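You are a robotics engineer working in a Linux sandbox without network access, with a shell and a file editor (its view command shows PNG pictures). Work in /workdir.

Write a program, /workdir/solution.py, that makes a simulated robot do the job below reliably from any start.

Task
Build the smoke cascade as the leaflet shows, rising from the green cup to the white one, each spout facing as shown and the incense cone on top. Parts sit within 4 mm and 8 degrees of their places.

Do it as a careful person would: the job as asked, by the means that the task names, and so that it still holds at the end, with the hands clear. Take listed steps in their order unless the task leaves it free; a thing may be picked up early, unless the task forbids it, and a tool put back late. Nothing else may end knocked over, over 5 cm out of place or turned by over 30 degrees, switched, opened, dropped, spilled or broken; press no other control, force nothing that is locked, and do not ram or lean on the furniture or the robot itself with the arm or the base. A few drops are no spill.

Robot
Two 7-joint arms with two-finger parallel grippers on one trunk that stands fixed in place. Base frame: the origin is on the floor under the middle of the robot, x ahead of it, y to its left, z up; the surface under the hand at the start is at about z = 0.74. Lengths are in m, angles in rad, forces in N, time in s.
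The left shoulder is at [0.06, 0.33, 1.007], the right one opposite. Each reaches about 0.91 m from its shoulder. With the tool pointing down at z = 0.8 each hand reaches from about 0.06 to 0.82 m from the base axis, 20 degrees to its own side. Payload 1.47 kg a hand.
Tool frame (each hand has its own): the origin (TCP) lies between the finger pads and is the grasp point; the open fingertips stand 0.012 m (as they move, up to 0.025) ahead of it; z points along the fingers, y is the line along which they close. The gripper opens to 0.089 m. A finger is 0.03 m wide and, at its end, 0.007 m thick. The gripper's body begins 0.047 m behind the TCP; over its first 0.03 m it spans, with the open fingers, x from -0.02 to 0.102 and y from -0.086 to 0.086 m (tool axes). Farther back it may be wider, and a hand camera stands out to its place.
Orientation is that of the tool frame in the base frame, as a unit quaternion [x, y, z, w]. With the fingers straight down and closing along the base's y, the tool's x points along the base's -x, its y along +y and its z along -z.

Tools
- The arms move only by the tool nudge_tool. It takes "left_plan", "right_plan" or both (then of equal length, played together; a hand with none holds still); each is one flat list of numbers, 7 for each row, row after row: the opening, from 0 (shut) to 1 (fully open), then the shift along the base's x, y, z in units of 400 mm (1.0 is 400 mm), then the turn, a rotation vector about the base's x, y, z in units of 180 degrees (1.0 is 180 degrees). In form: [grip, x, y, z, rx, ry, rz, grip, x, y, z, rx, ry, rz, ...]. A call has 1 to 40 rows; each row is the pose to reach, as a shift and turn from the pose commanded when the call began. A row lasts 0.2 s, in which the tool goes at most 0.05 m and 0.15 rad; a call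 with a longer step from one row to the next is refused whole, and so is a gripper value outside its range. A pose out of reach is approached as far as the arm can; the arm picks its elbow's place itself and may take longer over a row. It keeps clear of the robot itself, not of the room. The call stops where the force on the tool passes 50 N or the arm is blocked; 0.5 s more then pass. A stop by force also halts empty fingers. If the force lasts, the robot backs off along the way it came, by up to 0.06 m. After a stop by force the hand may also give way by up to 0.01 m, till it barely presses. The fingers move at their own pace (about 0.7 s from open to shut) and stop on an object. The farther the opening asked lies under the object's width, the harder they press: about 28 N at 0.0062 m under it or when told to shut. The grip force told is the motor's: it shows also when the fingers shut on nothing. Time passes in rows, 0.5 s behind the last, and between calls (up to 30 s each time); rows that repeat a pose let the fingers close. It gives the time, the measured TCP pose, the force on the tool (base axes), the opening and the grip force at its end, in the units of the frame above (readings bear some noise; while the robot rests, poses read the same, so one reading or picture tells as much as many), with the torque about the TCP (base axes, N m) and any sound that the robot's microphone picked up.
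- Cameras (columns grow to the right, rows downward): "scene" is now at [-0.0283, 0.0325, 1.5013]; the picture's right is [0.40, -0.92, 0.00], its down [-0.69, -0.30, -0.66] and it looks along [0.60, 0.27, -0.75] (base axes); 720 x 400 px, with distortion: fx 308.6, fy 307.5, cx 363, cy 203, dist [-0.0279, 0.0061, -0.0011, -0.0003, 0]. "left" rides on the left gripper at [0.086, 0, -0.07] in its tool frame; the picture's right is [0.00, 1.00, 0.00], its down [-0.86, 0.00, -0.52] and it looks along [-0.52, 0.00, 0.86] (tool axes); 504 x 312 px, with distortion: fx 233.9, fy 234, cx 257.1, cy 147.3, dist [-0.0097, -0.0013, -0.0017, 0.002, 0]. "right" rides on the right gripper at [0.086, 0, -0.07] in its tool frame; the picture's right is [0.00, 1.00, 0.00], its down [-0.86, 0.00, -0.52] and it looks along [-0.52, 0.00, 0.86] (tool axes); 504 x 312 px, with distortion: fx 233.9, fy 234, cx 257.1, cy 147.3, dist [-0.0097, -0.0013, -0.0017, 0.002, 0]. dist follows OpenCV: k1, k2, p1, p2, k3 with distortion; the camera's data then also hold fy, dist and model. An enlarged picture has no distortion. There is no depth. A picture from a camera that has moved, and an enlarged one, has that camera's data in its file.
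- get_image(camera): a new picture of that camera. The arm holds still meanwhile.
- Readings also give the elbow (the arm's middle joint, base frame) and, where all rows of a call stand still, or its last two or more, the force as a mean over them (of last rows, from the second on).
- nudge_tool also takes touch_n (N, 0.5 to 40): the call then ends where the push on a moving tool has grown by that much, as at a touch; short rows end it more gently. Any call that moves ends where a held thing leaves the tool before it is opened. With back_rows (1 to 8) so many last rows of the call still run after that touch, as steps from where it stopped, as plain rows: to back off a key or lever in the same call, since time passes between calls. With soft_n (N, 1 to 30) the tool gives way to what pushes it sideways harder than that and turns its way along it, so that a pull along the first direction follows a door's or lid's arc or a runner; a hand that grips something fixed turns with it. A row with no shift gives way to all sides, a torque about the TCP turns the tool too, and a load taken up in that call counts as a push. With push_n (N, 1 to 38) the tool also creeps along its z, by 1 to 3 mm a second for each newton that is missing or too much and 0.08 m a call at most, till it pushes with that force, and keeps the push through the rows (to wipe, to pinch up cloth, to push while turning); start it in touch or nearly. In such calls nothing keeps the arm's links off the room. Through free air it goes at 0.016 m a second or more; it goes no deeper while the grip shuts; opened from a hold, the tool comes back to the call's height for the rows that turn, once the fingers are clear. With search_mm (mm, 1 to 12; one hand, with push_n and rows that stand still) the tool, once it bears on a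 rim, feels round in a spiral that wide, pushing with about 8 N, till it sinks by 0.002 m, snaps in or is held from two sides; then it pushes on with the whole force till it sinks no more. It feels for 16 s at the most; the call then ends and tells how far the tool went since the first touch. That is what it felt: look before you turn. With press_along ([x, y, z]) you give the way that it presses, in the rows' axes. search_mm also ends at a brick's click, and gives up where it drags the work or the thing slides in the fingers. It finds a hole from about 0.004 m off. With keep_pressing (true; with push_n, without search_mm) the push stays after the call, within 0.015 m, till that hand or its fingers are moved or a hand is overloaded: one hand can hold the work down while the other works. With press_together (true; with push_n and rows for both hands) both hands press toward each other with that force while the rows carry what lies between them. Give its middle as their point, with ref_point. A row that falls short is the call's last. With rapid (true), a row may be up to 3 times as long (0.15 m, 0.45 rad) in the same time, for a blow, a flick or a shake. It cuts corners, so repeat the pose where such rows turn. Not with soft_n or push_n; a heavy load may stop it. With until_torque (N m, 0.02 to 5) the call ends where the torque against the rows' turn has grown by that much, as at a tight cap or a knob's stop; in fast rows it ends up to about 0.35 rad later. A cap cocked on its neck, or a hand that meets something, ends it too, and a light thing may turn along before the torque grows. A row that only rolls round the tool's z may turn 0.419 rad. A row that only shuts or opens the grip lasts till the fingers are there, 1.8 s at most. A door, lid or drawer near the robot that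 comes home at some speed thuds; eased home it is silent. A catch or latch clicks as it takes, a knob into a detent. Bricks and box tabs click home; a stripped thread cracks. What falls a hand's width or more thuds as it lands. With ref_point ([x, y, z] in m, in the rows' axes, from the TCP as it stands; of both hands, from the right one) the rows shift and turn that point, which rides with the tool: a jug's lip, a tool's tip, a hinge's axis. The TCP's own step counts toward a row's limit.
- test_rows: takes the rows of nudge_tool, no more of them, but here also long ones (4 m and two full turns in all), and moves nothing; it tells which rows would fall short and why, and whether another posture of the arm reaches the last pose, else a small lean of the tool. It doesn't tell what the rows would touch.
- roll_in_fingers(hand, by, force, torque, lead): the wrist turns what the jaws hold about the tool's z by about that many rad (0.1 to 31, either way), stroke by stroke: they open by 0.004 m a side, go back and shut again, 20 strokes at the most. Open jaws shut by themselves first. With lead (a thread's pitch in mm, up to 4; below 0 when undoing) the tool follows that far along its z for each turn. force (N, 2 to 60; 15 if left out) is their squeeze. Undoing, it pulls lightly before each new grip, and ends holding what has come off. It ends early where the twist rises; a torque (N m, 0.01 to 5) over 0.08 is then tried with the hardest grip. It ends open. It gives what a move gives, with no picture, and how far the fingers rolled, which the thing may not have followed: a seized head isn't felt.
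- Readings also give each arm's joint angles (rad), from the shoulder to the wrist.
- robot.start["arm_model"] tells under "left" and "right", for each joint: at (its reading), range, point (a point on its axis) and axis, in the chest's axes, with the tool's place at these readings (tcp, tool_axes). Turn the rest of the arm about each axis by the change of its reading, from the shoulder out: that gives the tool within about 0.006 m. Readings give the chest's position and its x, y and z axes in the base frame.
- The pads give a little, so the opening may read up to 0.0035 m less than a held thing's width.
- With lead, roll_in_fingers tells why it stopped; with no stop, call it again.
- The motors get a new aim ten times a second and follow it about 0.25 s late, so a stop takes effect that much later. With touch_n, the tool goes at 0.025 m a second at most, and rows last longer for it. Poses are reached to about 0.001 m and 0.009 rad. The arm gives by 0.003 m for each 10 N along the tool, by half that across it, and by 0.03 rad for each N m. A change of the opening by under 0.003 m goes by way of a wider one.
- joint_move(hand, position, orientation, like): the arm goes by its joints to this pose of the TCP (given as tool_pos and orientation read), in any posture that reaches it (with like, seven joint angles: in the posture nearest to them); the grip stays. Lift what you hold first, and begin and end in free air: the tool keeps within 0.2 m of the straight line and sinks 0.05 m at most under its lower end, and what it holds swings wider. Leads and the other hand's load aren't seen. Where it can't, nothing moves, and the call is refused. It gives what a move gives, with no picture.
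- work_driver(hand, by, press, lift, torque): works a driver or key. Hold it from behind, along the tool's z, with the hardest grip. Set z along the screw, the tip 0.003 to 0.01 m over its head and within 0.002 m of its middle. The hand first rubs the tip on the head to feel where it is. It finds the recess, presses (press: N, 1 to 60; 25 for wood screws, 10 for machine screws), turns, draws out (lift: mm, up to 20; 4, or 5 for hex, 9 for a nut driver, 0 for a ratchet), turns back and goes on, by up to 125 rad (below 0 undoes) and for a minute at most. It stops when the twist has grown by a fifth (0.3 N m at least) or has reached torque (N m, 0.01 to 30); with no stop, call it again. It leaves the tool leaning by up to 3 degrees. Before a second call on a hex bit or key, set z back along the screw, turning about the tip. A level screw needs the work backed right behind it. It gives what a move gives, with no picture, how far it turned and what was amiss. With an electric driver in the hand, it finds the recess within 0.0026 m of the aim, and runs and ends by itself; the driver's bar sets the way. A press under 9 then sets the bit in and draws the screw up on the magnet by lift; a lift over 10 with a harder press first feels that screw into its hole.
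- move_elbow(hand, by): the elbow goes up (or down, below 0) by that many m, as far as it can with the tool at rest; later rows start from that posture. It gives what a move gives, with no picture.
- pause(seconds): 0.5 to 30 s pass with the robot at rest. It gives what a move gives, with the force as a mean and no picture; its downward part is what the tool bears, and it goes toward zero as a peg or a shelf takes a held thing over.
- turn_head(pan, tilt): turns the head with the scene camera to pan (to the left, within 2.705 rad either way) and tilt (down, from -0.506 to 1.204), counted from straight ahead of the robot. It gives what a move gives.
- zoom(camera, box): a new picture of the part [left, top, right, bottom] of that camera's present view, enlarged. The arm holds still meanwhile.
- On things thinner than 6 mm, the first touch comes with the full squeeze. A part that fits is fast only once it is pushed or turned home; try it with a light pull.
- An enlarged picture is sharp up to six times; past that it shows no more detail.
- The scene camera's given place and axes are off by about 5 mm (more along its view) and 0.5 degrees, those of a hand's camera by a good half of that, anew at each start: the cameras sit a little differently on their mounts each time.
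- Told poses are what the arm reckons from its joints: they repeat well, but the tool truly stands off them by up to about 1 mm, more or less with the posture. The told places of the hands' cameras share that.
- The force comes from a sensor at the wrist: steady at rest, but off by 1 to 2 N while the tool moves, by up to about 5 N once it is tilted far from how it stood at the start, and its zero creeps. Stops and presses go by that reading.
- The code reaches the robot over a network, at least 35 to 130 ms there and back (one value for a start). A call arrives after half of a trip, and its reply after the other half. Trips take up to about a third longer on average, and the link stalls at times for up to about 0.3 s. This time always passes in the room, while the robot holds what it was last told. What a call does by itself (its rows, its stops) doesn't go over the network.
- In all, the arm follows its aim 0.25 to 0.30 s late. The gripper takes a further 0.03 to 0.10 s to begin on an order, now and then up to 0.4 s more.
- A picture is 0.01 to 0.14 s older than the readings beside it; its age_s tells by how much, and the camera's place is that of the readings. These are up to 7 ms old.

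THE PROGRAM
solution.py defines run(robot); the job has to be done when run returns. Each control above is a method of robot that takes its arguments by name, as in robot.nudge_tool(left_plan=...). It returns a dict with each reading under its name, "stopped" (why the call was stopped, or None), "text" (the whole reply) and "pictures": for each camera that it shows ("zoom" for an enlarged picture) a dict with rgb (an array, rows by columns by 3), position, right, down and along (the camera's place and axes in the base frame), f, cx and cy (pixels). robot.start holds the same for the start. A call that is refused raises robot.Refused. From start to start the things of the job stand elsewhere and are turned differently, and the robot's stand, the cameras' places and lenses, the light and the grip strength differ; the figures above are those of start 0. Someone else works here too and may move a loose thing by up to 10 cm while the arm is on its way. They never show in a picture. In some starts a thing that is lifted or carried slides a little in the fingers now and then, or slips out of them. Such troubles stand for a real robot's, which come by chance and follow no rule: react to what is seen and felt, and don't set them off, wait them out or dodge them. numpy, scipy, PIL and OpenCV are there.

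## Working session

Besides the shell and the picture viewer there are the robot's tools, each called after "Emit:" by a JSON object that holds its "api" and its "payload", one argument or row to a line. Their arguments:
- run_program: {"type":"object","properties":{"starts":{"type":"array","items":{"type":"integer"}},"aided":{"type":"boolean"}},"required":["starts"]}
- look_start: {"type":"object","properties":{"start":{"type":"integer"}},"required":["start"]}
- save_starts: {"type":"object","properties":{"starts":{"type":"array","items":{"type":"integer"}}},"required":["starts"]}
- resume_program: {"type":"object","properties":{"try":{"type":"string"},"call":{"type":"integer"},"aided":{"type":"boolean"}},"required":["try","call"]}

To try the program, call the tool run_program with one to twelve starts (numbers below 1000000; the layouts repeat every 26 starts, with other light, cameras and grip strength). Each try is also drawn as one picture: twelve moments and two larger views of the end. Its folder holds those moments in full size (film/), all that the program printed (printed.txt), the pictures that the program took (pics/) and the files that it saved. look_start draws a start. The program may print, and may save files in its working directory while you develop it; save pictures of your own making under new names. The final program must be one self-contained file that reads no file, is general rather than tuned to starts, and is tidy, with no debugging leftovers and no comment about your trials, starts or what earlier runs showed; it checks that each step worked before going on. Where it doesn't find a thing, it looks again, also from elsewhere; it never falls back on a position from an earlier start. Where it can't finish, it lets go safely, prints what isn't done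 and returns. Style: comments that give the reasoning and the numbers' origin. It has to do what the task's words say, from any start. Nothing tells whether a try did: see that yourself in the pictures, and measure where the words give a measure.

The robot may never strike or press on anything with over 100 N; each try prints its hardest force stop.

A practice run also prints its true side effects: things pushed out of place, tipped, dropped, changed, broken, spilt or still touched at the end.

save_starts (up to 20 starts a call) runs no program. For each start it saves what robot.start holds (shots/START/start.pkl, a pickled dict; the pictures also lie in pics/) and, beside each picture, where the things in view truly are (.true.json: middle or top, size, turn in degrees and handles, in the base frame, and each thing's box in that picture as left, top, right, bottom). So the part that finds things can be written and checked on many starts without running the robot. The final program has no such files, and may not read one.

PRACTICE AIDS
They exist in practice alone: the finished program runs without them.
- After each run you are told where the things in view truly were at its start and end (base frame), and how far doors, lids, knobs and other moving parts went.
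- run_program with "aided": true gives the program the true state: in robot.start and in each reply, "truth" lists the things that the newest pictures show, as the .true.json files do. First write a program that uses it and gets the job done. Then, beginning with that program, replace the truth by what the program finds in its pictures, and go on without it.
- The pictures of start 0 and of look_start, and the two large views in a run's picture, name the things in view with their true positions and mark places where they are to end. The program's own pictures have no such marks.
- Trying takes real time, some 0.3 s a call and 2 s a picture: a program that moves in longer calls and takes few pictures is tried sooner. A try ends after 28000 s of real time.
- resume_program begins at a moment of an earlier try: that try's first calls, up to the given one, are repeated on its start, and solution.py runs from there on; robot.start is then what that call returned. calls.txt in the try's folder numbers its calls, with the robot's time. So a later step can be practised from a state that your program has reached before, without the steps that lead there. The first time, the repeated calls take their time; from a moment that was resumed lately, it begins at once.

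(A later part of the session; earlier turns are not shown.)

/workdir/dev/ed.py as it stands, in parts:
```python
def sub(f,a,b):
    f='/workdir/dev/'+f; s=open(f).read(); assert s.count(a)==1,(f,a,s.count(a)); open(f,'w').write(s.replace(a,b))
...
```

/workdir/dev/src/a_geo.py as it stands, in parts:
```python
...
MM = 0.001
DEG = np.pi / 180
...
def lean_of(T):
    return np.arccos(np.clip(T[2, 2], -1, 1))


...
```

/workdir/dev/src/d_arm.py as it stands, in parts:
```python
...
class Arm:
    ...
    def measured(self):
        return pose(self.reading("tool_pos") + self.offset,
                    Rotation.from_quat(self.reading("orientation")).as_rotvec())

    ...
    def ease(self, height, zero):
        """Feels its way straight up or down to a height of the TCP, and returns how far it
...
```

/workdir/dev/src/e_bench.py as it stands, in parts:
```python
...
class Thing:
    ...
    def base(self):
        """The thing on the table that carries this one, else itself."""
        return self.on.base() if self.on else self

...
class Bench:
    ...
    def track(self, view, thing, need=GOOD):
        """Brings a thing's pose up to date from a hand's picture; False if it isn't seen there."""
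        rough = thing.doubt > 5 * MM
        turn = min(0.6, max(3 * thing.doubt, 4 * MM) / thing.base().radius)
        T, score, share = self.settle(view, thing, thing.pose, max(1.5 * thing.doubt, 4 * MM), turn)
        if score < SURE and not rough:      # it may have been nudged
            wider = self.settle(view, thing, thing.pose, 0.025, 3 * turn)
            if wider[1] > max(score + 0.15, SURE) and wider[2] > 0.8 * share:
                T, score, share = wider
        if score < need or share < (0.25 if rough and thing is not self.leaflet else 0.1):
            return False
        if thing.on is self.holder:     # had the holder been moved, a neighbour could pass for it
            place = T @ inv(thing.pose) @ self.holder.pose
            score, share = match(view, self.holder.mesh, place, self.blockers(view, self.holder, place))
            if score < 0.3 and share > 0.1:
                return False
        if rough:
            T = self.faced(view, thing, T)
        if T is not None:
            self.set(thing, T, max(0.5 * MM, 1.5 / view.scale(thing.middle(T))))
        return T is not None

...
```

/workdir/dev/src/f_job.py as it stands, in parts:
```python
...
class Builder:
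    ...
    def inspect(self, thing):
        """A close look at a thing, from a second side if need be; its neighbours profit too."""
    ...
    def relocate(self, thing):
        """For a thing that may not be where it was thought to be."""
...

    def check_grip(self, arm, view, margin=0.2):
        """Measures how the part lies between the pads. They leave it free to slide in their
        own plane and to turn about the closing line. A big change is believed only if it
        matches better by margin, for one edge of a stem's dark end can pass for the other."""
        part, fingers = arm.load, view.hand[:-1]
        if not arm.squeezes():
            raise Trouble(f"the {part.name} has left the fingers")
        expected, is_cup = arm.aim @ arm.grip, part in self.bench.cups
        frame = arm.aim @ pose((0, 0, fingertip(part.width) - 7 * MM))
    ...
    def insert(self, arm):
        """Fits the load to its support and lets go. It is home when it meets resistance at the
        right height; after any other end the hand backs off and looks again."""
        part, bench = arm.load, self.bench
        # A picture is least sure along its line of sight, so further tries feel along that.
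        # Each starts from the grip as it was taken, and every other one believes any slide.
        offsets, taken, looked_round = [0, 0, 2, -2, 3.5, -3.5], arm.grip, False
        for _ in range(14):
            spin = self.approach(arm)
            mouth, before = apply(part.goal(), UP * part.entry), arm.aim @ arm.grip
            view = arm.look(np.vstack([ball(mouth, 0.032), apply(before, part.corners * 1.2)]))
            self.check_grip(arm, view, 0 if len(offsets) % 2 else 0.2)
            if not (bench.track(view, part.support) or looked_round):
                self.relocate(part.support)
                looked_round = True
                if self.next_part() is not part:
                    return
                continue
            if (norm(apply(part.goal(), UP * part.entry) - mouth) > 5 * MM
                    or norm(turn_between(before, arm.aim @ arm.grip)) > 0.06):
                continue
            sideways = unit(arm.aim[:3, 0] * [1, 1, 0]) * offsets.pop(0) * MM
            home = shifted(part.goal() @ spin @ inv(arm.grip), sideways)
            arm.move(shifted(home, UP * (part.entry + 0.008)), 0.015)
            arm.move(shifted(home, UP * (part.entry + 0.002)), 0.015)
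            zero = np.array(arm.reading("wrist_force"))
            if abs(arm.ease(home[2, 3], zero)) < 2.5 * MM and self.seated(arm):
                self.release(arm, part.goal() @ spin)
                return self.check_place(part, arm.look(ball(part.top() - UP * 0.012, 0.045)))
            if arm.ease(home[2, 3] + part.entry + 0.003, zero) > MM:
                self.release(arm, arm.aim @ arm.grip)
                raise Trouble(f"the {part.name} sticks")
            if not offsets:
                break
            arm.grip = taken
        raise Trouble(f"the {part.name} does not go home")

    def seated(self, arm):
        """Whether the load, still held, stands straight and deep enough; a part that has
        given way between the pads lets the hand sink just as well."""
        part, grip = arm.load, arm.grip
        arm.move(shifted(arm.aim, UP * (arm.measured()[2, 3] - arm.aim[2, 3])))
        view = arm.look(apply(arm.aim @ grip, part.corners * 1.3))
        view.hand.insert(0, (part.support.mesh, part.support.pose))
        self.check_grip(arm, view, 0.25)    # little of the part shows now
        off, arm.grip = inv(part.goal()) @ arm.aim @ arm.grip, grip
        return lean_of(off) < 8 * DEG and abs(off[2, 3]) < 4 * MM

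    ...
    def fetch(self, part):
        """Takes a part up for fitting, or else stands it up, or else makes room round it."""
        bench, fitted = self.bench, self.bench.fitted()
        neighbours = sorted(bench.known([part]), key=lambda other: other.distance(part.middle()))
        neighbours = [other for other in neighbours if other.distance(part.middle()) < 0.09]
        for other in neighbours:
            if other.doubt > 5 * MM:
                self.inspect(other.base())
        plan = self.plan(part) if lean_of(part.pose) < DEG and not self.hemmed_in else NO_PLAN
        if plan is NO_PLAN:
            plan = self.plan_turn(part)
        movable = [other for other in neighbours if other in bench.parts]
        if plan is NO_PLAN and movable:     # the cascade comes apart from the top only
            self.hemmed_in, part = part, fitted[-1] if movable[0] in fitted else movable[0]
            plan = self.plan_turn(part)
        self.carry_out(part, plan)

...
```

```bash
cd /workdir/dev; cat src/c_vision.py; cat z_dev.py; cat ed.py d.sh e.sh x6.py
```

```text
# ---------------------------------------------------------------- pictures

def camera_pose(picture):
    T = pose(picture["position"])
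    u, _, vt = np.linalg.svd(np.stack([picture[k] for k in ("right", "down", "along")], 1))
    T[:3, :3] = u @ vt
    return T


def box_round(camera, T, points):
    """The zoom box, of the picture's own shape, that shows the points from camera pose T."""
    size = np.array(camera["rgb"].shape[1::-1])
    q = apply(inv(T), points)
    uv = q[:, :2] / np.maximum(q[:, 2:], 0.01) * camera["f"] + [camera["cx"], camera["cy"]]
    low, high = np.clip(uv.min(0), 0, size), np.clip(uv.max(0), 0, size)
    half = size / 2 * np.clip(((high - low) / size).max(), 1 / 6, 1)
    middle = np.clip((low + high) / 2, half, size - half)
    return np.r_[middle - half, middle + half]


def sample(image, uv):
    """An image's values at pixel positions of any shape; zero outside."""
    flat = uv.astype(np.float32, copy=False).reshape(-1, uv.shape[-2], 2)
    parts = [cv2.remap(image, flat[i:i + 30000], None, cv2.INTER_LINEAR)
             for i in range(0, len(flat), 30000)]
    return np.concatenate(parts).reshape(uv.shape[:-1] + image.shape[2:])


class View:
    """An enlarged, hence undistorted, picture and the camera's pose for it."""

    def __init__(self, picture, T):
        self.T, self.eye = T, T[:3, 3]
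        self.f, self.centre = picture["f"], np.array([picture["cx"], picture["cy"]])
        self.rgb = picture["rgb"].astype(np.float32)
        self.size = np.array(self.rgb.shape[1::-1])
        self.hand = []          # (mesh, pose) of the fingers and of what they hold
        self.fields = {}
        self.grain = 1.0        # scales the contrast under which an edge counts as faint
        self.free = np.full(self.rgb.shape[:2], 1e3, np.float32)     # px from edges struck out

    def project(self, points):
        q = (points - self.eye) @ self.T[:3, :3]
        return q[..., :2] / np.maximum(q[..., 2:], 0.01) * self.f + self.centre

    def shows(self, points):
        uv = self.project(points)
        return ((uv > 3) & (uv < self.size - 4)).all(-1)

    def without(self, outlines, margin):
        """This view with all edges struck out that lie within margin of the outlines."""
        view, free = copy.copy(self), np.ones(self.free.shape, np.uint8)
        for points in outlines:
            for point in points[self.shows(points)]:
                centre = [int(x) for x in self.project(point).round()]
                cv2.circle(free, centre, round(margin * self.scale(point)), 0, -1)
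        view.fields, view.free = {}, cv2.distanceTransform(free, cv2.DIST_L2, 3)
        return view

    def scale(self, point):
        """Pixels to the metre at that point."""
        return self.f / max((point - self.eye) @ self.T[:3, 2], 0.05)

    def field(self, blur):
        """The direction of the colour edges at that blur (px), as cos and sin of twice the
        angle: near length 1 on an edge, whether faint or strong, near 0 on a plain surface."""
        blur = 1.3 ** round(np.log(max(blur, 0.8)) / np.log(1.3))
        if blur not in self.fields:
            image = cv2.GaussianBlur(self.rgb, (0, 0), blur)
            # So scaled, a slope reads as the step in grey levels across the edge.
            gx, gy = (cv2.Sobel(image, cv2.CV_32F, *d) * np.float32(0.3 * np.hypot(blur, 1))
                      for d in ((1, 0), (0, 1)))
            xx, yy, xy = (gx * gx).mean(2), (gy * gy).mean(2), (gx * gy).mean(2)
            faint = self.grain * (2.5 + 0.025 * image.mean(2))
            strength = (self.free > blur) / (xx + yy + faint ** 2)
            self.fields[blur] = np.dstack([xx - yy, 2 * xy]) * strength[..., None]
        return self.fields[blur]


def outline(view, mesh, T, others=(), count=200):
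    """Evenly spread points on the visible edges of a mesh at pose T, and the edges' normals
    in the picture. others are (mesh, pose) of things that may stand in the way."""
    eye = apply(inv(T), view.eye)
    front = (((eye - mesh.centre) * mesh.normal).sum(1) > 0)[mesh.sides]
    drawn = (front[:, 0] != front[:, 1]) | (mesh.crease & front.any(1))
    ends = mesh.V[np.vstack([mesh.edges[drawn], mesh.lines])]
    along = np.diff(view.project(apply(T, ends)), axis=1)[:, 0]
    length = np.minimum(norm(along), 2000)
    total = np.cumsum(length)
    marks = (np.arange(count) + 0.5) / count * total[-1]
    k = np.searchsorted(total, marks)
    share = ((total[k] - marks) / length[k])[:, None]
    own = ends[k, 0] * share + ends[k, 1] * (1 - share)
    points = apply(T, own)
    seen = ~mesh.hides(eye, own)
    for other, place in others:
        back = inv(place)
        seen[seen] = ~other.hides(apply(back, view.eye), apply(back, points[seen]))
    return points[seen], unit(along[k[seen]])[:, ::-1] * [1, -1]


def agreement(view, points, normals, shifts, blur):
    """How well the picture's edges run along an outline (1 at best), for each shift of it."""
    q = ((points - view.eye) @ view.T[:3, :3]).astype(np.float32)
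    d = (shifts @ view.T[:3, :3]).astype(np.float32)
    depth = np.float32(view.f) / (q[:, 2] + d[:, 2:])
    uv = np.dstack([(q[:, k] + d[:, k:k + 1]) * depth + np.float32(view.centre[k]) for k in (0, 1)])
    twice = np.stack([normals[:, 0] ** 2 - normals[:, 1] ** 2, 2 * normals.prod(1)], 1)
    # All directions get about the same say, so a stem's short ends count as much as its sides.
    weight = 1 / (1.1 + twice @ twice.mean(0))
    return sample(view.field(blur), uv).reshape(len(d), -1) @ np.float32(twice.T * weight / weight.sum()).T.ravel()


def search(view, mesh, poses, shifts, step, others=(), count=150):
    """The agreement for every pose (rows) and shift (columns), these about step apart."""
    scores = np.zeros((len(poses), len(shifts)))
    for row, T in zip(scores, poses):
        points, normals = outline(view, mesh, T, others, count)
        if len(points) > count / 15:
            row[:] = agreement(view, points, normals, shifts, 0.4 * step * view.scale(points.mean(0)))
    return scores


def best_of(shots, poses, shifts, step):
    scores = sum(search(view, mesh, poses, shifts, step, others) for view, mesh, others in shots)
    i, j = np.unravel_index(scores.argmax(), scores.shape)
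    return shifted(poses[i], shifts[j])


def nearest_edges(view, uv, normals, window):
    """The offsets (px) along the normals to the nearest clear colour edges, and their weights."""
    if "soft" not in view.fields:
        view.fields["soft"] = cv2.GaussianBlur(view.rgb, (0, 0), 0.7)
    s = np.arange(-window - 1, window + 1.01, 0.5)
    line = uv[:, None] + normals[:, None] * s[:, None]
    aside = normals[:, None, ::-1] * [1.5, -1.5]
    profile = sum(cv2.remap(view.fields["soft"], (line + k * aside).astype(np.float32), None,
                            cv2.INTER_CUBIC, borderMode=cv2.BORDER_REPLICATE) for k in (-1, 0, 1)) / 3
    slope = norm(profile[:, 2:] - profile[:, :-2]) / np.sqrt(3)
    left, middle, right, s = slope[:, :-2], slope[:, 1:-1], slope[:, 2:], s[2:-2]
    merit = ((middle >= right) & (middle > left)) * np.minimum(middle, 10) * np.exp(-0.8 * (s / window) ** 2)
    at = np.arange(len(uv)), merit.argmax(1)
    a, b, c = left[at], middle[at], right[at]
    offset = s[at[1]] + np.clip(0.25 * (a - c) / (a - 2 * b + c - 1e-9), -0.5, 0.5)
    return offset, (merit[at] > 0) * (b > 1.5) * b * b / (b * b + 9)


def fit(shots, T, frame, slack, expected=None):
    """The pose near T that lays the outlines of shots (view, mesh, others) on the edges of
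    their pictures. slack says how far it may shift along and turn about the axes of frame,
    as standard deviations from the expected pose (T, unless given)."""
    home = inv(frame) @ (T if expected is None else expected)
    for window in (1.5 * MM, 1.0 * MM, 0.7 * MM, 0.5 * MM, 0.5 * MM):
        rows = []
        for view, mesh, others in shots:
            points, normals = outline(view, mesh, T, others, 400)
            inside = view.shows(points)
            points, normals = points[inside], normals[inside]
            if len(points) < 10:
                continue
            width = max(2.0, window * view.scale(points.mean(0)))
            uv = view.project(points)
            offset, weight = nearest_edges(view, uv, normals, width)
            lever = points - frame[:3, 3]
            moves = list(frame[:3, :3].T) + [np.cross(axis, lever) for axis in frame[:3, :3].T]
            slopes = [((view.project(points + 1e-6 * m) - uv) * normals).sum(1) * 1e6 for m in moves]
            rows.append(np.column_stack(slopes + [offset, weight, np.full(len(uv), width)]))
        if not rows:
            break
        rows = np.vstack(rows)
        J, (offset, weight, width) = rows[:, :6], rows[:, 6:].T
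        gone = inv(frame) @ T @ inv(home)
        gone = np.r_[gone[:3, 3], turn_between(np.eye(4), gone)]
        hold, change = 1 / np.maximum(slack, 1e-6) ** 2, np.zeros(6)
        for round_ in range(8):     # Cauchy weights shed the edges of other things
            w = weight / (1 + (round_ > 0) * ((offset - J @ change) / (0.25 * width)) ** 2)
            change = np.linalg.solve(J.T @ (J * w[:, None]) + np.diag(hold), J.T @ (w * offset) - hold * gone)
        T = frame @ pose(change[:3], change[3:]) @ inv(frame) @ T
    return T


def match(view, mesh, T, others=()):
    """The agreement at fine detail, and the share of the whole outline that is in sight."""
    whole = len(outline(view, mesh, T, (), 400)[0])
    points, normals = outline(view, mesh, T, others, 400)
    inside = view.shows(points)
    if inside.any():
        inside &= sample(view.free, view.project(points)) > 2
    if inside.sum() < 10:
        return 0.0, 0.0
    points, normals, blur = points[inside], normals[inside], 0.25 * MM * view.scale(points.mean(0))
    return agreement(view, points, normals, np.zeros((1, 3)), blur)[0], len(points) / whole


# ================================================================ development only
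import pickle,time,traceback
np.set_printoptions(precision=1,suppress=True,linewidth=220)
_D={'txt':[],'calls':[],'vis':[],'truth':[],'states':{},'t':0,'b':None}
def _log(*a): _D['txt'].append(f"{_D['t']:6.1f} #{len(_D['calls'])} "+' '.join(str(x) for x in a))
def _six(T): return np.r_[T[:3,3]*1000,turn_between(np.eye(4),T)/DEG]
_print=print
def print(*a): _log('PRINT',*a); _print(f"[{_D['t']:.0f}s]",*a)
class _Rec:
    def __init__(s,robot): s.robot=robot; s.start=robot.start; s.Refused=robot.Refused
    def __getattr__(s,n):
        def f(**kw):
            r=getattr(s.robot,n)(**kw); _D['calls'].append((n,kw,{k:v for k,v in r.items() if k!='pictures'})); _D['t']=r.get('time',_D['t'])
            if 'truth' in r: _D['truth']=r['truth']
            for l in r['text'].split('\n'):
                if any(w in l for w in('sound','heard','thud','click','crack')): _log('TEXT',l)
            if r.get('stopped') and 'as much as was asked' not in r['stopped']: _log('STOP',r['stopped'])
            return r
        return f
def _true(t,T):
    for x in _D['truth']:
        if x['name'].replace(' spouted','').replace('black ','').replace('brass cone ','')==t.name and norm(np.array(x['centre'])-t.middle(T))<0.15:
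            if t.name=='leaflet': return ''
            return f"err {(apply(T,t.corners.mean(0))-x['centre'])*1000} {wrap(yaw_of(T)-x['yaw']*DEG,t.period or 1e-9)/DEG:.1f} truetilt {x['tilt']}"
    return ''
def _snap(kind,view,name,extra=None):
    B=_D['b'].bench; a=_D['b'].arm
    _D['vis'].append(dict(kind=kind,name=name,png=cv2.imencode('.png',view.rgb.astype(np.uint8))[1],T=view.T,f=view.f,c=view.centre,t=_D['t'],
        state={t.name:(t.pose,t.doubt,t.on and t.on.name) for t in B.things},hand=view.hand and dict(width=a.width(),aim=a.aim,load=a.load and a.load.name,grip=a.grip),truth=_D['truth'],extra=extra))
    return _D['vis'][-1]
def _wrap(cls,name):
    def deco(g):
        f=getattr(cls,name); setattr(cls,name,lambda *a,**k:g(f,*a,**k))
    return deco
@_wrap(Bench,'settle')
def _(f,*a): _D['settle']=f(*a); return _D['settle']
@_wrap(Bench,'track')
def _(f,s,view,t,*a):
    d=_snap('track',view,t.name); P=t.pose; r=f(s,view,t,*a); T,sc,sh=_D['settle']; d['out']=t.pose if r else T
    _log(f"v{len(_D['vis'])-1} track {t.name} {r} m{sc:.2f} sh{sh:.2f} d{(t.top(d['out'])-t.top(P))[:2]*1000} {turn_between(P,d['out'])[2]/DEG:.1f}",_true(t,d['out'])); return r
@_wrap(Bench,'find')
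def _(f,s,views,t,c,reach,*k):
    ds=[_snap('find',v,t.name,(c,reach)) for v in views] if k or t.name in('basin','leaflet','stem holder') else []
    t0=time.time(); r=f(s,views,t,c,reach,*k)
    for d in ds: d['out']=t.pose if r else None
    _log(f"v{len(_D['vis'])-1} find {t.name} {r} {time.time()-t0:.1f}s",f"lean{lean_of(t.pose)/DEG:.0f} "+_true(t,t.pose) if r else ''); return r
@_wrap(Bench,'tumble')
def _(f,*a): r=f(*a); _D.setdefault('tumbles',[]).append(r); return r
@_wrap(Bench,'pin_down')
def _(f,s,views,t):
    ds=[_snap('pin',v,t.name) for v in views]; t0=time.time(); _D['tumbles']=[]; r=f(s,views,t); T=t.pose if r else max(_D['tumbles'],key=lambda x:x[1])[0]
    for d in ds: d['out']=T
    _log(f"v{len(_D['vis'])-2} pin {t.name} {r} {time.time()-t0:.1f}s lean{lean_of(T)/DEG:.0f} up{(T-t.laid(T))[2,3]*1000:.1f}",_true(t,T),' '.join(f'{lean_of(P)/DEG:.0f}:{m:.2f}' for P,m in _D['tumbles'])); return r
@_wrap(Builder,'check_grip')
def _(f,s,arm,view,*a):
    d=_snap('grip',view,arm.load.name); G=arm.grip; d['out']=arm.aim@G; f(s,arm,view,*a); d['out']=arm.aim@arm.grip; p=arm.load
    _log(f"v{len(_D['vis'])-1} grip {p.name} w{arm.width()*1000:.1f} m{match(view,p.mesh,d['out'],view.hand[:-1])[0]:.2f} foot(tool){(arm.grip-G)[:3,3]*1000} {turn_between(G,arm.grip)/DEG}",_true(p,d['out']))
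def _plan(f,s,p):
    t0=time.time(); r=f(s,p)
    if r is NO_PLAN: _log('PLAN',p.name,'NONE',f"{time.time()-t0:.1f}s"); return r
    T=r.start@r.hold; tl=lambda T:round(np.arcsin(-T[2,0])/DEG)
    _log(f"PLAN {p.name} {r.arm.side} c{r.cost:.1f} w{r.width*1000:.0f} tilt{tl(T)} post{np.array(r.arm.posture(T))*[1000,1]}",'' if r.place is None else f"-> {r.place[:2,3]*1000} tilt{tl(r.place@r.hold)} lean{lean_of(r.place)/DEG:.0f}",f"{time.time()-t0:.1f}s"); return r
_wrap(Builder,'plan')(_plan); _wrap(Builder,'plan_turn')(_plan)
@_wrap(Bench,'in_place')
def _(f,s,views,p):
    r=f(s,views,p); m,h=np.array([match(v,p.mesh,p.pose,s.blockers(v,p,p.pose)) for v in views]).T
    _log('AUDIT',len(views),p.name,r,f"{m@h/(h.sum()+1e-9):.2f}/{h.sum():.1f}"); return r
@_wrap(Arm,'lower')
def _(f,s,depth,force):
    r=f(s,depth,force); _log(f"lower {depth*1000:.1f} left {r*1000:.1f} F{s.reading('wrist_force')} {'touch' if s.reply['stopped'] else ''} side{s.aim[:3,:2].T@(s.measured()-s.aim)[:3,3]*1000}"); return r
@_wrap(Arm,'ease')
def _(f,s,h,zero):
    n=len(_D['calls']); A=s.aim; r=f(s,h,zero); C=[c[2] for c in _D['calls'][n:]]
    _log(f"ease left {r*1000:.1f} side{A[:3,:2].T@(s.aim-A)[:3,3]*1000}",' '.join(f"{(c[s.side+'_tool_pos'][2]+s.offset[2]-h)*1000:.0f}"+(f"/{norm(c[s.side+'_wrist_force']-zero):.0f}" if norm(c[s.side+'_wrist_force']-zero)>1.5 else '') for c in C)); return r
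def _state(b):
    return dict(things={t.name:(t.pose,t.doubt,t.on and t.on.name,t.last) for t in b.bench.things},spots=b.spots,origins={p.name:p.origin for p in b.bench.parts},arm=b.arm and b.arm.side,
        arms=[dict(mount=a.mount,offset=a.offset,aim=a.aim,opening=a.opening,grip=a.grip,reply={k:v for k,v in a.reply.items() if k!='pictures'},load=a.load and a.load.name) for a in b.arms],
        cams={k:{**v,'rgb':np.zeros(v['rgb'].shape,bool)} for k,v in b.robot.start['pictures'].items()})
@_wrap(Builder,'recover')
def _(f,s,*a): _D['states'][len(_D['calls'])]=_state(s); _log('STATE'); return f(s,*a)
@_wrap(Builder,'advance')
def _(f,s,*a): _D['states'][len(_D['calls'])]=_state(s); return f(s,*a)
@_wrap(Arm,'move')
def _(f,s,T,*a):
    try: f(s,T,*a)
    except Trouble: _log('MOVEFAIL',_six(T),_six(s.aim),s.reading('joint angles'),s.posture(T)); raise
    if norm(np.array(s.reading('wrist_force')))>8: _log('FORCE',s.reading('wrist_force'))
@_wrap(Arm,'calibrate')
def _(f,s): r=f(s); _log('calib',s.side,r,_six(inv(MOUNT)@s.mount)); return r
@_wrap(Builder,'__init__')
def _(f,s,robot): _D['b']=s; f(s,robot)
_run=run
def run(robot):
    t0=time.time()
    try: _run(_Rec(robot))
    except Exception: _log(traceback.format_exc()); _print(traceback.format_exc()[-600:])
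    finally:
        _log('real',round(time.time()-t0)); open('dev.txt','w').write('\n'.join(_D['txt'])+'\n'); pickle.dump({k:_D[k] for k in('calls','vis','states')},open('log.pkl','wb'))
def sub(f,a,b):
    f='/workdir/dev/'+f; s=open(f).read(); assert s.count(a)==1,(f,a,s.count(a)); open(f,'w').write(s.replace(a,b))
def between(f,a,b,new):
    f='/workdir/dev/'+f; s=open(f).read(); i=s.index(a); j=s.index(b,i) if b else len(s); open(f,'w').write(s[:i]+new+s[j:])
#!/bin/bash
# d.sh RUN [from to]
f=$(ls -d /workdir/runs/$1* | awk '{print length, $0}' | sort -n | head -1 | cut -d" " -f2)/dev.txt
awk -v a=${2:-0} -v b=${3:-9999} '$1>=a && $1<=b' $f | sed 's/  */ /g; s/\[ /[/g; s/ \]/]/g; s/truetilt/tt/; s/foot(tool)//; s/True/T/' | cut -c1-170
#!/bin/bash
./d.sh $1 $2 $3 | grep -E 'DROP|PLAN|pin|find|PRINT|MOVEFAIL|STOP|FORCE|False|TEXT|AUDIT' | grep -v 'again: dropped' | sed -E 's/ [0-9]+:0\.[0-9]+//g' | cut -c1-170
# deliberate drops on the way: every part once, at a random distance after lift-off
import random
DROP_P=1.0; DROP_MAX=0.22
def _drops(robot): 
    if 'rnd' not in _D: _D['rnd']=random.Random(int(sum(robot.start['left_joint angles'])*1e4)+SEED); _D['drop']={}
    return _D['rnd']
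SEED=1
@_wrap(Arm,'move')
def _(f,s,T,step=0.04):
    r=_drops(s.robot); p=s.load
    if p is not None:
        D=_D['drop']
        if p.name not in D: D[p.name]=r.uniform(0.04,DROP_MAX) if r.random()<DROP_P else 1e9
        d=norm((T-s.aim)[:3,3])
        if D[p.name]<d and step==0.04:
            poses=s.line(s.aim,T,step); k=int(D[p.name]/d*len(poses)); D[p.name]=1e9; poses=(poses+[T]*3)[:k+3]
            rows=s.rows(poses); v=rows[s.side+'_plan']
            for i in range(k,len(poses)): v[7*i]=min(1,(s.width()+0.008)/WIDEST)
            s.reply=s.robot.nudge_tool(**rows); s.aim=poses[-1]; s.robot.pause(seconds=1); s.open_to(s.opening)
            P=poses[k]@s.grip; p.last=p.middle(P); _log('DROP',p.name,'at',p.last*1000,'basin',norm((p.last-_D['b'].bench.basin.middle())[:2])*1000)
            raise Trouble('dropped')
        D[p.name]-=d*(step==0.04)
    return f(s,T,step)
@_wrap(Builder,'insert')
def _(f,s,arm):
    try: return f(s,arm)
    finally: _D['drop'][arm.load.name if arm.load else '']=1e9
@_wrap(Arm,'ease')
def _(f,s,*a): _D['drop'][s.load.name]=1e9; return f(s,*a)
_print0=_print
def _print(*a):
    if 'dropped' not in a[-1]: _print0(*[str(x)[:110] for x in a])
```

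```bash
cd /workdir/dev; cat > p1.py <<'EOF'
from ed import *
sub('src/f_job.py','''        # A picture is least sure along its line of sight, so further tries feel along that.
        # Each starts from the grip as it was taken, and every other one believes any slide.
''','''        # A picture is least sure along its line of sight, so further tries feel along that.
        # Each starts from the grip as it was taken, lest a wrong fit of it be handed on.
''')
sub('src/f_job.py','''            self.check_grip(arm, view, 0 if len(offsets) % 2 else 0.2)
''','''            self.check_grip(arm, view, 0.2)
''')
sub('src/f_job.py','''    def check_grip(self, arm, view, margin=0.2):''','''    def check_grip(self, arm, view, margin):''')
sub('src/f_job.py','''            if abs(arm.ease(home[2, 3], zero)) < 2.5 * MM and self.seated(arm):
''','''            # Heights are known to 2.5 mm, and a part that is three quarters in can't miss.
            short = max(2.5 * MM, part.entry / 4)
            if -2.5 * MM < arm.ease(home[2, 3], zero) < short and self.seated(arm, short + 1.5 * MM):
''')
sub('src/f_job.py','''            if arm.ease(home[2, 3] + part.entry + 0.003, zero) > MM:
''','''            if arm.ease(max(home[2, 3] + part.entry, arm.measured()[2, 3]) + 0.003, zero) > MM:
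''')
sub('src/f_job.py','''    def seated(self, arm):''','''    def seated(self, arm, allowed):''')
sub('src/f_job.py','''abs(off[2, 3]) < 4 * MM''','''abs(off[2, 3]) < allowed''')
sub('src/f_job.py','''            if other.doubt > 5 * MM:
                self.inspect(other.base())
''','''            if other.doubt > 5 * MM:
                self.relocate(other.base())
''')
sub('src/e_bench.py','''        rough = thing.doubt > 5 * MM
        turn = min(0.6''','''        if lean_of(thing.pose) > DEG:       # only a standing thing can be placed from one picture
            return False
        rough = thing.doubt > 5 * MM
        turn = min(0.6''')
EOF
python3 p1.py; grep -n "\.track(" src/*.py; grep -n "check_grip" *.py | head
```

```text
src/f_job.py:140:            if bench.track(view, thing, GOOD if thing.on or thing in (bench.basin, bench.leaflet) else SURE):
src/f_job.py:144:                        bench.track(view, other, SURE)
src/f_job.py:155:                    bench.track(view, base, SURE)
src/f_job.py:208:        views = list(itertools.islice((view for view in views if bench.track(view, bench.basin)), 2))
src/f_job.py:348:        if not (bench.track(view, part) if stands else bench.settle(view, part, start, 4 * MM, 0.05)[1] > 0.3):
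src/f_job.py:438:            if not (bench.track(view, part.support) or looked_round):
src/f_job.py:479:        bench.track(view, bench.basin if part in bench.cups else part.support)
src/f_job.py:481:        if not (bench.track(view, part) and part.at_goal()):
g2.py:1:# re-run check_grip on logged stem grips with model variants
g3.py:9:        try: b.check_grip(a,v)
g5.py:7:    lib.match=m; m(v,t.mesh,E,v.hand[:-1]); b.check_grip(a,v); lib.match=f0
p1.py:7:sub('src/f_job.py','''            self.check_grip(arm, view, 0 if len(offsets) % 2 else 0.2)
p1.py:8:''','''            self.check_grip(arm, view, 0.2)
p1.py:10:sub('src/f_job.py','''    def check_grip(self, arm, view, margin=0.2):''','''    def check_grip(self, arm, view, margin):''')
reg.py:19:            try: b.check_grip(a,v); ok=True
reg3.py:17:            try: b.check_grip(a,v)
z_dev.py:56:@_wrap(Builder,'check_grip')
```

```bash
cd /workdir/dev; cat > p2.py <<'EOF'
from ed import *
sub('src/f_job.py','''                self.relocate(other.base())
        plan =''','''                (self.inspect if lean_of(other.pose) < DEG else self.examine)(other.base())
        plan =''')
EOF
python3 p2.py; sed -i 's/b.check_grip(a,v)/b.check_grip(a,v,0.2)/' reg.py reg3.py; ./mk.sh x6.py; sed -i 's/^SEED=1/SEED=2/' ../solution.py
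```

```text
1949 ../solution.py
```

Emit:
{"api": "run_program", "payload": {
  "starts": [10,31,44],
  "aided": true
}}

```text
start 10: the program ran to its end; ended at 1773 s after 889 calls; force stops 0; side effects: none; picture: runs/032_start10/film.png
truly, at the start (base frame, m): black basin middle [0.497, -0.009, 0.753], turned -179.0 degrees; shortest stem middle [0.471, 0.181, 0.773], turned -79.0 degrees; green spouted cup middle [0.343, -0.058, 0.756], turned 72.0 degrees; short stem middle [0.453, 0.271, 0.785], turned -79.0 degrees; yellow spouted cup middle [0.369, 0.219, 0.756], turned 109.0 degrees; long stem middle [0.48, 0.136, 0.797], turned -79.0 degrees; blue spouted cup middle [0.435, -0.27, 0.756], turned -36.0 degrees; longest stem middle [0.462, 0.226, 0.809], turned -79.0 degrees; white spouted cup middle [0.693, 0.349, 0.756], turned 98.0 degrees; brass cone collar middle [0.296, -0.298, 0.753], turned -179.0 degrees; incense cone middle [0.328, -0.178, 0.758], turned 10.0 degrees; stem holder middle [0.467, 0.204, 0.752], turned -79.0 degrees; leaflet middle [0.708, -0.002, 0.873], turned -92.0 degrees
truly, at the end (base frame, m): black basin middle [0.497, -0.009, 0.753], turned -179.0 degrees; shortest stem middle [0.453, 0.008, 0.773], turned -89.0 degrees; green spouted cup middle [0.453, 0.015, 0.803], turned 91.0 degrees; short stem middle [0.497, 0.009, 0.785], turned -179.0 degrees; yellow spouted cup middle [0.491, 0.009, 0.827], turned -179.0 degrees; long stem middle [0.498, -0.035, 0.797], turned 91.0 degrees; blue spouted cup middle [0.497, -0.029, 0.851], turned 91.0 degrees; longest stem middle [0.542, -0.034, 0.809], turned -89.0 degrees; white spouted cup middle [0.536, -0.035, 0.875], turned -178.0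 degrees; brass cone collar middle [0.541, -0.035, 0.89], turned -97.0 degrees; incense cone middle [0.511, -0.061, 0.756], turned 99.0 degrees
[729s] Trying again: the long stem is not to be seen.
[1343s] Trying again: the left arm: stopped in row 5 (left hand): the held thing left the tool; the commanded pose is 
[1472s] Trying again: the left arm: stopped in row 5 (left hand): the held thing left the tool; the commanded pose is 
[1584s] Trying again: no hold on the collar is free and in reach.
[1606s] Trying again: no hold on the collar is free and in reach.
[1636s] Trying again: no hold on the collar is free and in reach.
[1666s] Trying again: no hold on the collar is free and in reach.
[1695s] Trying again: no hold on the collar is free and in reach.
[1725s] Trying again: no hold on the collar is free and in reach.
[1755s] Stopped: no hold on the collar is free and in reach.
[1773s] Not fitted: incense cone.

start 31: the program ran to its end; ended at 1772 s after 910 calls; force stops 0; side effects: none; picture: runs/032_start31/film.png
truly, at the start (base frame, m): black basin middle [0.61, -0.031, 0.753], turned 32.0 degrees; shortest stem middle [0.694, 0.264, 0.773], turned -97.0 degrees; green spouted cup middle [0.616, -0.234, 0.756], turned -12.0 degrees; short stem middle [0.705, 0.355, 0.785], turned -97.0 degrees; yellow spouted cup middle [0.588, 0.342, 0.756], turned 157.0 degrees; long stem middle [0.688, 0.218, 0.797], turned -97.0 degrees; blue spouted cup middle [0.522, -0.197, 0.756], turned 15.0 degrees; longest stem middle [0.7, 0.309, 0.809], turned -97.0 degrees; white spouted cup middle [0.507, 0.221, 0.756], turned -67.0 degrees; brass cone collar middle [0.611, 0.17, 0.753], turned 38.0 degrees; incense cone middle [0.577, -0.301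, 0.758], turned -8.0 degrees; raw paste bar middle [0.452, 0.845, 0.746], turned -90.0 degrees; raw paste bar middle [0.499, 0.845, 0.746], turned -90.0 degrees; raw paste bar middle [0.405, 0.845, 0.746], turned -90.0 degrees; raw paste bar middle [0.546, 0.845, 0.746], turned -90.0 degrees; wooden punch middle [0.595, 0.845, 0.756], turned -90.0 degrees
truly, at the end (base frame, m): black basin middle [0.61, -0.031, 0.753], turned 32.0 degrees; shortest stem middle [0.657, -0.023, 0.773], turned -58.0 degrees; green spouted cup middle [0.66, -0.028, 0.803], turned -58.0 degrees; short stem middle [0.62, -0.046, 0.785], turned 31.0 degrees; yellow spouted cup middle [0.625, -0.043, 0.827], turned 28.0 degrees; long stem middle [0.596, -0.009, 0.797], turned 32.0 degrees; blue spouted cup middle [0.6, -0.014, 0.851], turned -58.0 degrees; longest stem middle [0.559, -0.032, 0.809], turned 123.0 degrees; white spouted cup middle [0.564, -0.03, 0.875], turned 33.0 degrees; brass cone collar middle [0.559, -0.034, 0.89], turned 0.0 degrees; incense cone middle [0.559, -0.035, 0.916], turned 130.0 degrees
[231s] Trying again: no hold on the green cup is free and in reach.
[245s] Trying again: no hold on the green cup is free and in reach.
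[263s] Trying again: no hold on the green cup is free and in reach.
[972s] Trying again: the long stem is not to be seen.
[1772s] The smoke cascade is built.

start 44: the program ran to its end; ended at 170 s after 90 calls; force stops 0; side effects: none; picture: runs/032_start44/film.png
truly, at the start (base frame, m): black basin middle [0.563, 0.091, 0.753], turned -6.0 degrees; shortest stem middle [0.81, 0.261, 0.773], turned -73.0 degrees; green spouted cup middle [0.539, -0.311, 0.756], turned 82.0 degrees; short stem middle [0.783, 0.349, 0.785], turned -73.0 degrees; yellow spouted cup middle [0.545, 0.43, 0.756], turned -169.0 degrees; long stem middle [0.823, 0.217, 0.797], turned -73.0 degrees; blue spouted cup middle [0.491, -0.088, 0.756], turned -57.0 degrees; longest stem middle [0.797, 0.305, 0.809], turned -73.0 degrees; white spouted cup middle [0.498, 0.322, 0.756], turned -78.0 degrees; brass cone collar middle [0.493, -0.22, 0.753], turned 153.0 degrees; incense cone middle [0.6, -0.059, 0.758], turned 154.0 degrees
truly, at the end (base frame, m): black basin middle [0.563, 0.091, 0.753], turned -6.0 degrees; shortest stem middle [0.779, 0.195, 0.757], turned 108.0 degrees; green spouted cup middle [0.539, -0.311, 0.756], turned 82.0 degrees; short stem middle [0.783, 0.349, 0.785], turned -73.0 degrees; yellow spouted cup middle [0.545, 0.43, 0.756], turned -169.0 degrees; long stem middle [0.823, 0.217, 0.797], turned -73.0 degrees; blue spouted cup middle [0.491, -0.088, 0.756], turned -57.0 degrees; longest stem middle [0.797, 0.305, 0.809], turned -73.0 degrees; white spouted cup middle [0.498, 0.322, 0.756], turned -78.0 degrees; brass cone collar middle [0.493, -0.22, 0.753], turned 153.0 degrees; incense cone middle [0.6, -0.059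, 0.758], turned 154.0 degrees
[84s] Trying again: no hold on the long stem is free and in reach.
[97s] Trying again: no hold on the long stem is free and in reach.
[110s] Trying again: no hold on the long stem is free and in reach.
[124s] Trying again: no hold on the long stem is free and in reach.
[136s] Trying again: no hold on the long stem is free and in reach.
[150s] Trying again: no hold on the long stem is free and in reach.
[163s] Stopped: no hold on the long stem is free and in reach.
[170s] Not fitted: shortest stem, green cup, short stem, yellow cup, long stem, blue cup, longest stem, white cup, co
```

```bash
cd /workdir/dev; ./d.sh 032_start44 60 100; echo; ./e.sh 032_start10 1300 1610; echo; ./e.sh 032_start31 150 300;  echo; ./e.sh 032_start10 560 780 | grep -v AUDIT
```

```text
 60.3 #39 v12 track shortest stem T m0.78 sh0.79 d[-0.6 0.] -0.1 err [-0.6 -0.2 0.] -0.4 tt 0
 63.9 #41 lower 25.0 left 1.2 F[-0.1, -0.6, 0.3] side[1.2 -0.4]
 73.1 #47 DROP shortest stem at [755.4 213.2 858.5] basin 227.51787532565388
 73.1 #47 PRINT Trying again: dropped.
 73.1 #47 STATE
 75.0 #49 v13 find shortest stem T 1.2s lean104 err [3. -0.2 -5.5] -3.2 tt 59
 80.0 #51 v14 track stem holder T m0.81 sh0.22 d[0.6 -0.3] 0.3 err [0.5 -0.5 0.] -0.1 tt 0
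 83.9 #53 v15 track stem holder T m0.75 sh0.26 d[0.1 0.5] -0.3 err [0.6 0.1 0.] -0.4 tt 0
 83.9 #53 v16 pin shortest stem T 2.5s lean77 up0.0 err [2. 0.3 -5.6] 3.3 tt 59 93:0.61 84:0.61 103:0.64 96:0.56 87:0.60 88:0.60 92:0.61 77:0.63 91:0.59
 83.9 #53 PLAN shortest stem NONE 0.5s
 83.9 #53 PLAN long stem NONE 0.5s
 83.9 #53 PRINT Trying again: no hold on the long stem is free and in reach.
 83.9 #53 STATE
 88.3 #55 v18 find shortest stem T 1.1s lean82 err [2.6 0.3 -8.3] -6.5 tt 59
 93.2 #57 v19 track stem holder T m0.80 sh0.23 d[-0.3 -0.3] 0.3 err [0.4 -0.3 0.] -0.1 tt 0
 97.1 #59 v20 track stem holder T m0.75 sh0.26 d[0.4 0.1] -0.3 err [0.7 -0.2 0.] -0.5 tt 0
 97.1 #59 v21 pin shortest stem T 2.5s lean88 up0.0 err [1.9 -0.2 -9.7] 4.3 tt 59 84:0.59 79:0.58 93:0.61 88:0.62 93:0.58 85:0.58 87:0.57 87:0.58 84:0.57
 97.1 #59 PLAN shortest stem NONE 0.3s
 97.1 #59 PLAN long stem NONE 0.4s
 97.1 #59 PRINT Trying again: no hold on the long stem is free and in reach.
 97.1 #59 STATE

1304.8 #688 TEXT heard: thud
1307.7 #690 DROP collar at [389.9 -200.4 864.8] basin 219.51279167334468
1309.5 #692 v205 find collar T 1.2s lean176 err [2.2 -0.5 1.3] -0.0 tt 0
1316.7 #696 v206 pin collar T 1.7s lean0 up0.0 err [0.1 -0.6 0.7] -0.0 tt 0
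1326.5 #700 AUDIT 2 green cup T 0.64/1.5
1326.5 #700 AUDIT 2 yellow cup T 0.62/1.5
1326.5 #700 AUDIT 2 blue cup T 0.63/1.7
1326.5 #700 AUDIT 2 white cup T 0.57/1.9
1330.6 #702 PLAN collar left c0.0 w24 tilt0 post[94.5 1.8] 0.1s
1341.4 #709 STOP stopped in row 5 (left hand): the held thing left the tool; the commanded pose is now the measured one
1343.0 #710 MOVEFAIL [381.6 -211.9 811.4 -24. 178.4 0.] [382.3 -211.6 812.2 -23.8 178.3 -0.5] [0.812, 0.73, 0.293, 1.489, -0.237, 0.951, -1.705] (np.float64(0.09250403834
1343.0 #710 PRINT Trying again: the left arm: stopped in row 5 (left hand): the held thing left the tool; the commanded pose is now the measured one.
1349.3 #714 v212 pin collar False 1.8s lean75 up1.0 err [-5.7 0.5 4.3] 0.0 tt 89
1352.8 #716 v214 find collar T 1.2s lean90 err [0.9 1.1 1.] 0.0 tt 89
1359.9 #720 v215 pin collar T 1.6s lean87 up0.0 err [-0.4 -0.5 0.9] 0.0 tt 89
1359.9 #720 PLAN collar right c4.3 w24 tilt-48 post[159. -2.1] -> [320. -40.] tilt39 lean0 0.2s
1392.9 #733 STOP stopped in row 2 (right hand): the held thing left the tool; the commanded pose is now the measured one
1399.5 #738 v217 track collar False m0.03 sh1.00 d[34.7 27.6] 0.0 err [-22.3 -30.4 2.7] -0.0 tt 89
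1403.8 #740 v218 track collar False m0.02 sh1.00 d[27.2 29.5] -0.0 err [-29.8 -28.5 2.6] -0.0 tt 89
1405.7 #742 v219 find collar T 1.0s lean88 err [-1.3 0.1 1.3] -0.0 tt 89
1412.9 #746 v220 pin collar T 2.5s lean88 up0.0 err [-1.1 0.7 1.] 0.0 tt 89
1412.9 #746 PLAN collar left c4.3 w24 tilt-48 post[58.6 -1.4] -> [320. -40.] tilt40 lean0 0.2s
1458.6 #768 AUDIT 2 green cup T 0.69/1.5
1458.6 #768 AUDIT 2 yellow cup T 0.65/1.5
1458.6 #768 AUDIT 2 blue cup T 0.68/1.7
1458.6 #768 AUDIT 2 white cup T 0.54/1.9
1458.6 #768 PLAN collar left c0.0 w24 tilt0 post[175.8 2.] 0.1s
1470.8 #774 STOP stopped in row 5 (left hand): the held thing left the tool; the commanded pose is now the measured one
1472.4 #775 MOVEFAIL [320.4 -40.2 811.4 -12.8 179.5 0.] [321.1 -40.4 810.8 12.8 -179.3 -0.4] [-1.609, -0.243, 2.564, 2.288, 0.216, 0.667, -2.201] (np.float64(0.1800934460
1472.4 #775 PRINT Trying again: the left arm: stopped in row 5 (left hand): the held thing left the tool; the commanded pose is now the measured one.
1478.5 #779 v226 pin collar T 1.4s lean89 up0.0 err [0.1 0.1 1.] -0.0 tt 89
1478.5 #779 PLAN collar left c5.9 w24 tilt-48 post[71.2 -2.6] -> [320. -40.] tilt41 lean0 0.3s
1520.0 #799 AUDIT 2 green cup T 0.66/1.5
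1520.0 #799 AUDIT 2 yellow cup T 0.65/1.5
1520.0 #799 AUDIT 2 blue cup T 0.65/1.7
1520.0 #799 AUDIT 2 white cup T 0.56/1.9
1520.0 #799 PLAN collar left c0.0 w24 tilt0 post[175.3 2.1] 0.1s
1553.0 #824 PLAN incense cone left c0.0 w15 tilt0 post[149.7 2.1] 0.1s
1570.5 #834 TEXT heard: thud
1573.4 #836 DROP incense cone at [489. -70.4 928.6] basin 61.210653068138384
1575.2 #838 v238 find incense cone T 2.7s lean32 err [-0.8 -0.3 3.] 0.0 tt 90
1584.5 #842 v241 pin incense cone T 5.6s lean89 up4.0 err [-0.5 -1. -4.3] -0.0 tt 90
1584.5 #842 PLAN incense cone NONE 0.5s
1584.5 #842 PLAN collar NONE 6.4s
1584.5 #842 PRINT Trying again: no hold on the collar is free and in reach.
1597.9 #844 v243 find incense cone T 2.2s lean84 err [-3.1 1.6 -4.5] 0.0 tt 90
1606.4 #848 v246 pin incense cone T 5.5s lean92 up7.5 err [-2. 0.2 -1.] -0.0 tt 90
1606.4 #848 PLAN incense cone NONE 0.5s
1606.4 #848 PLAN collar NONE 6.2s
1606.4 #848 PRINT Trying again: no hold on the collar is free and in reach.

 175.1 #113 PLAN green cup right c0.2 w55 tilt0 post[165.8 0.8] 0.0s
 193.0 #124 DROP green cup at [636. -105.6 832.7] basin 79.12783335169256
 195.2 #126 v31 find green cup T 3.0s lean50 err [-9.5 3.4 -6.] 61.5 tt 58
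 204.3 #130 v34 pin green cup T 6.8s lean58 up0.0 err [0.7 0.6 -1.2] 18.0 tt 58
 204.3 #130 PLAN green cup NONE 0.6s
 204.3 #130 PLAN blue cup right c-2.6 w51 tilt0 post[200.7 0.] -> [520. 120.] tilt0 lean0 2.7s
 231.3 #141 DROP blue cup at [517.8 -78.8 816.] basin 104.75514084881245
 231.3 #141 PLAN green cup NONE 0.6s
 231.3 #141 PRINT Trying again: no hold on the green cup is free and in reach.
 234.6 #143 v37 find green cup T 3.9s lean66 err [-2. 7.4 -1.3] 178.9 tt 58
 244.6 #147 v40 pin green cup T 6.6s lean58 up0.0 err [0.6 0.5 -1.2] 18.6 tt 58
 244.6 #147 PLAN green cup NONE 0.7s
 244.6 #147 PRINT Trying again: no hold on the green cup is free and in reach.
 253.7 #149 v42 find green cup T 3.0s lean52 err [-3.4 -5.6 -2.2] -130.7 tt 58
 262.8 #153 v45 pin green cup T 6.9s lean58 up0.0 err [0.6 0.6 -1.2] 18.9 tt 58
 262.8 #153 PLAN green cup NONE 0.7s
 262.8 #153 PRINT Trying again: no hold on the green cup is free and in reach.
 271.9 #155 v47 find green cup T 3.1s lean59 err [-3.9 6.6 -4.1] 179.1 tt 58
 281.0 #159 v50 pin green cup T 6.8s lean58 up0.0 err [0.5 0.6 -1.2] 18.9 tt 58
 281.0 #159 PLAN green cup left c7.0 w56 tilt48 post[73.9 1.7] -> [520. 120.] tilt-10 lean0 0.6s

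 567.5 #327 v89 find long stem T 16.3s lean81 
 593.3 #332 v90 pin long stem False 2.3s lean90 up28.4
 599.1 #334 v92 find long stem T 4.1s lean7 err [-0.6 1.3 -7.7] 1.6 tt 0
 609.4 #338 v95 pin long stem False 6.0s lean0 up9.1 err [-0.5 -0.1 1.1] 0.6 tt 0
 619.3 #340 v97 find long stem T 2.8s lean27 
 627.9 #344 v100 pin long stem False 2.8s lean87 up11.3
 633.7 #346 v102 find long stem False 2.8s 
 639.7 #348 v103 find long stem False 1.8s 
 644.1 #350 v104 find long stem False 2.2s 
 650.2 #352 v105 find long stem False 2.7s 
 657.9 #354 v106 find long stem False 2.3s 
 663.8 #356 v107 find long stem False 2.2s 
 669.3 #358 v108 find long stem False 1.9s 
 678.6 #362 v109 find long stem T 2.2s lean107 
 687.4 #366 v112 pin long stem False 2.6s lean65 up-7.0
 692.9 #368 v114 find long stem T 1.8s lean4 
 701.1 #372 v115 pin long stem False 2.2s lean37 up32.9
 707.4 #374 v117 find long stem False 1.5s 
 718.6 #378 v118 find long stem False 1.7s 
 722.9 #380 v119 find long stem False 1.7s 
 728.7 #382 v120 find long stem False 1.7s 
 728.7 #382 PRINT Trying again: the long stem is not to be seen.
 740.2 #386 v121 find long stem T 1.6s lean85 
 746.9 #390 v122 pin long stem False 2.5s lean89 up-7.3
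 752.0 #392 v124 find long stem False 1.7s 
 761.2 #394 v125 find long stem T 1.5s lean81 
 767.5 #398 v126 pin long stem False 2.2s lean91 up-1.1
 774.2 #405 v131 find long stem T 16.1s lean74 
```

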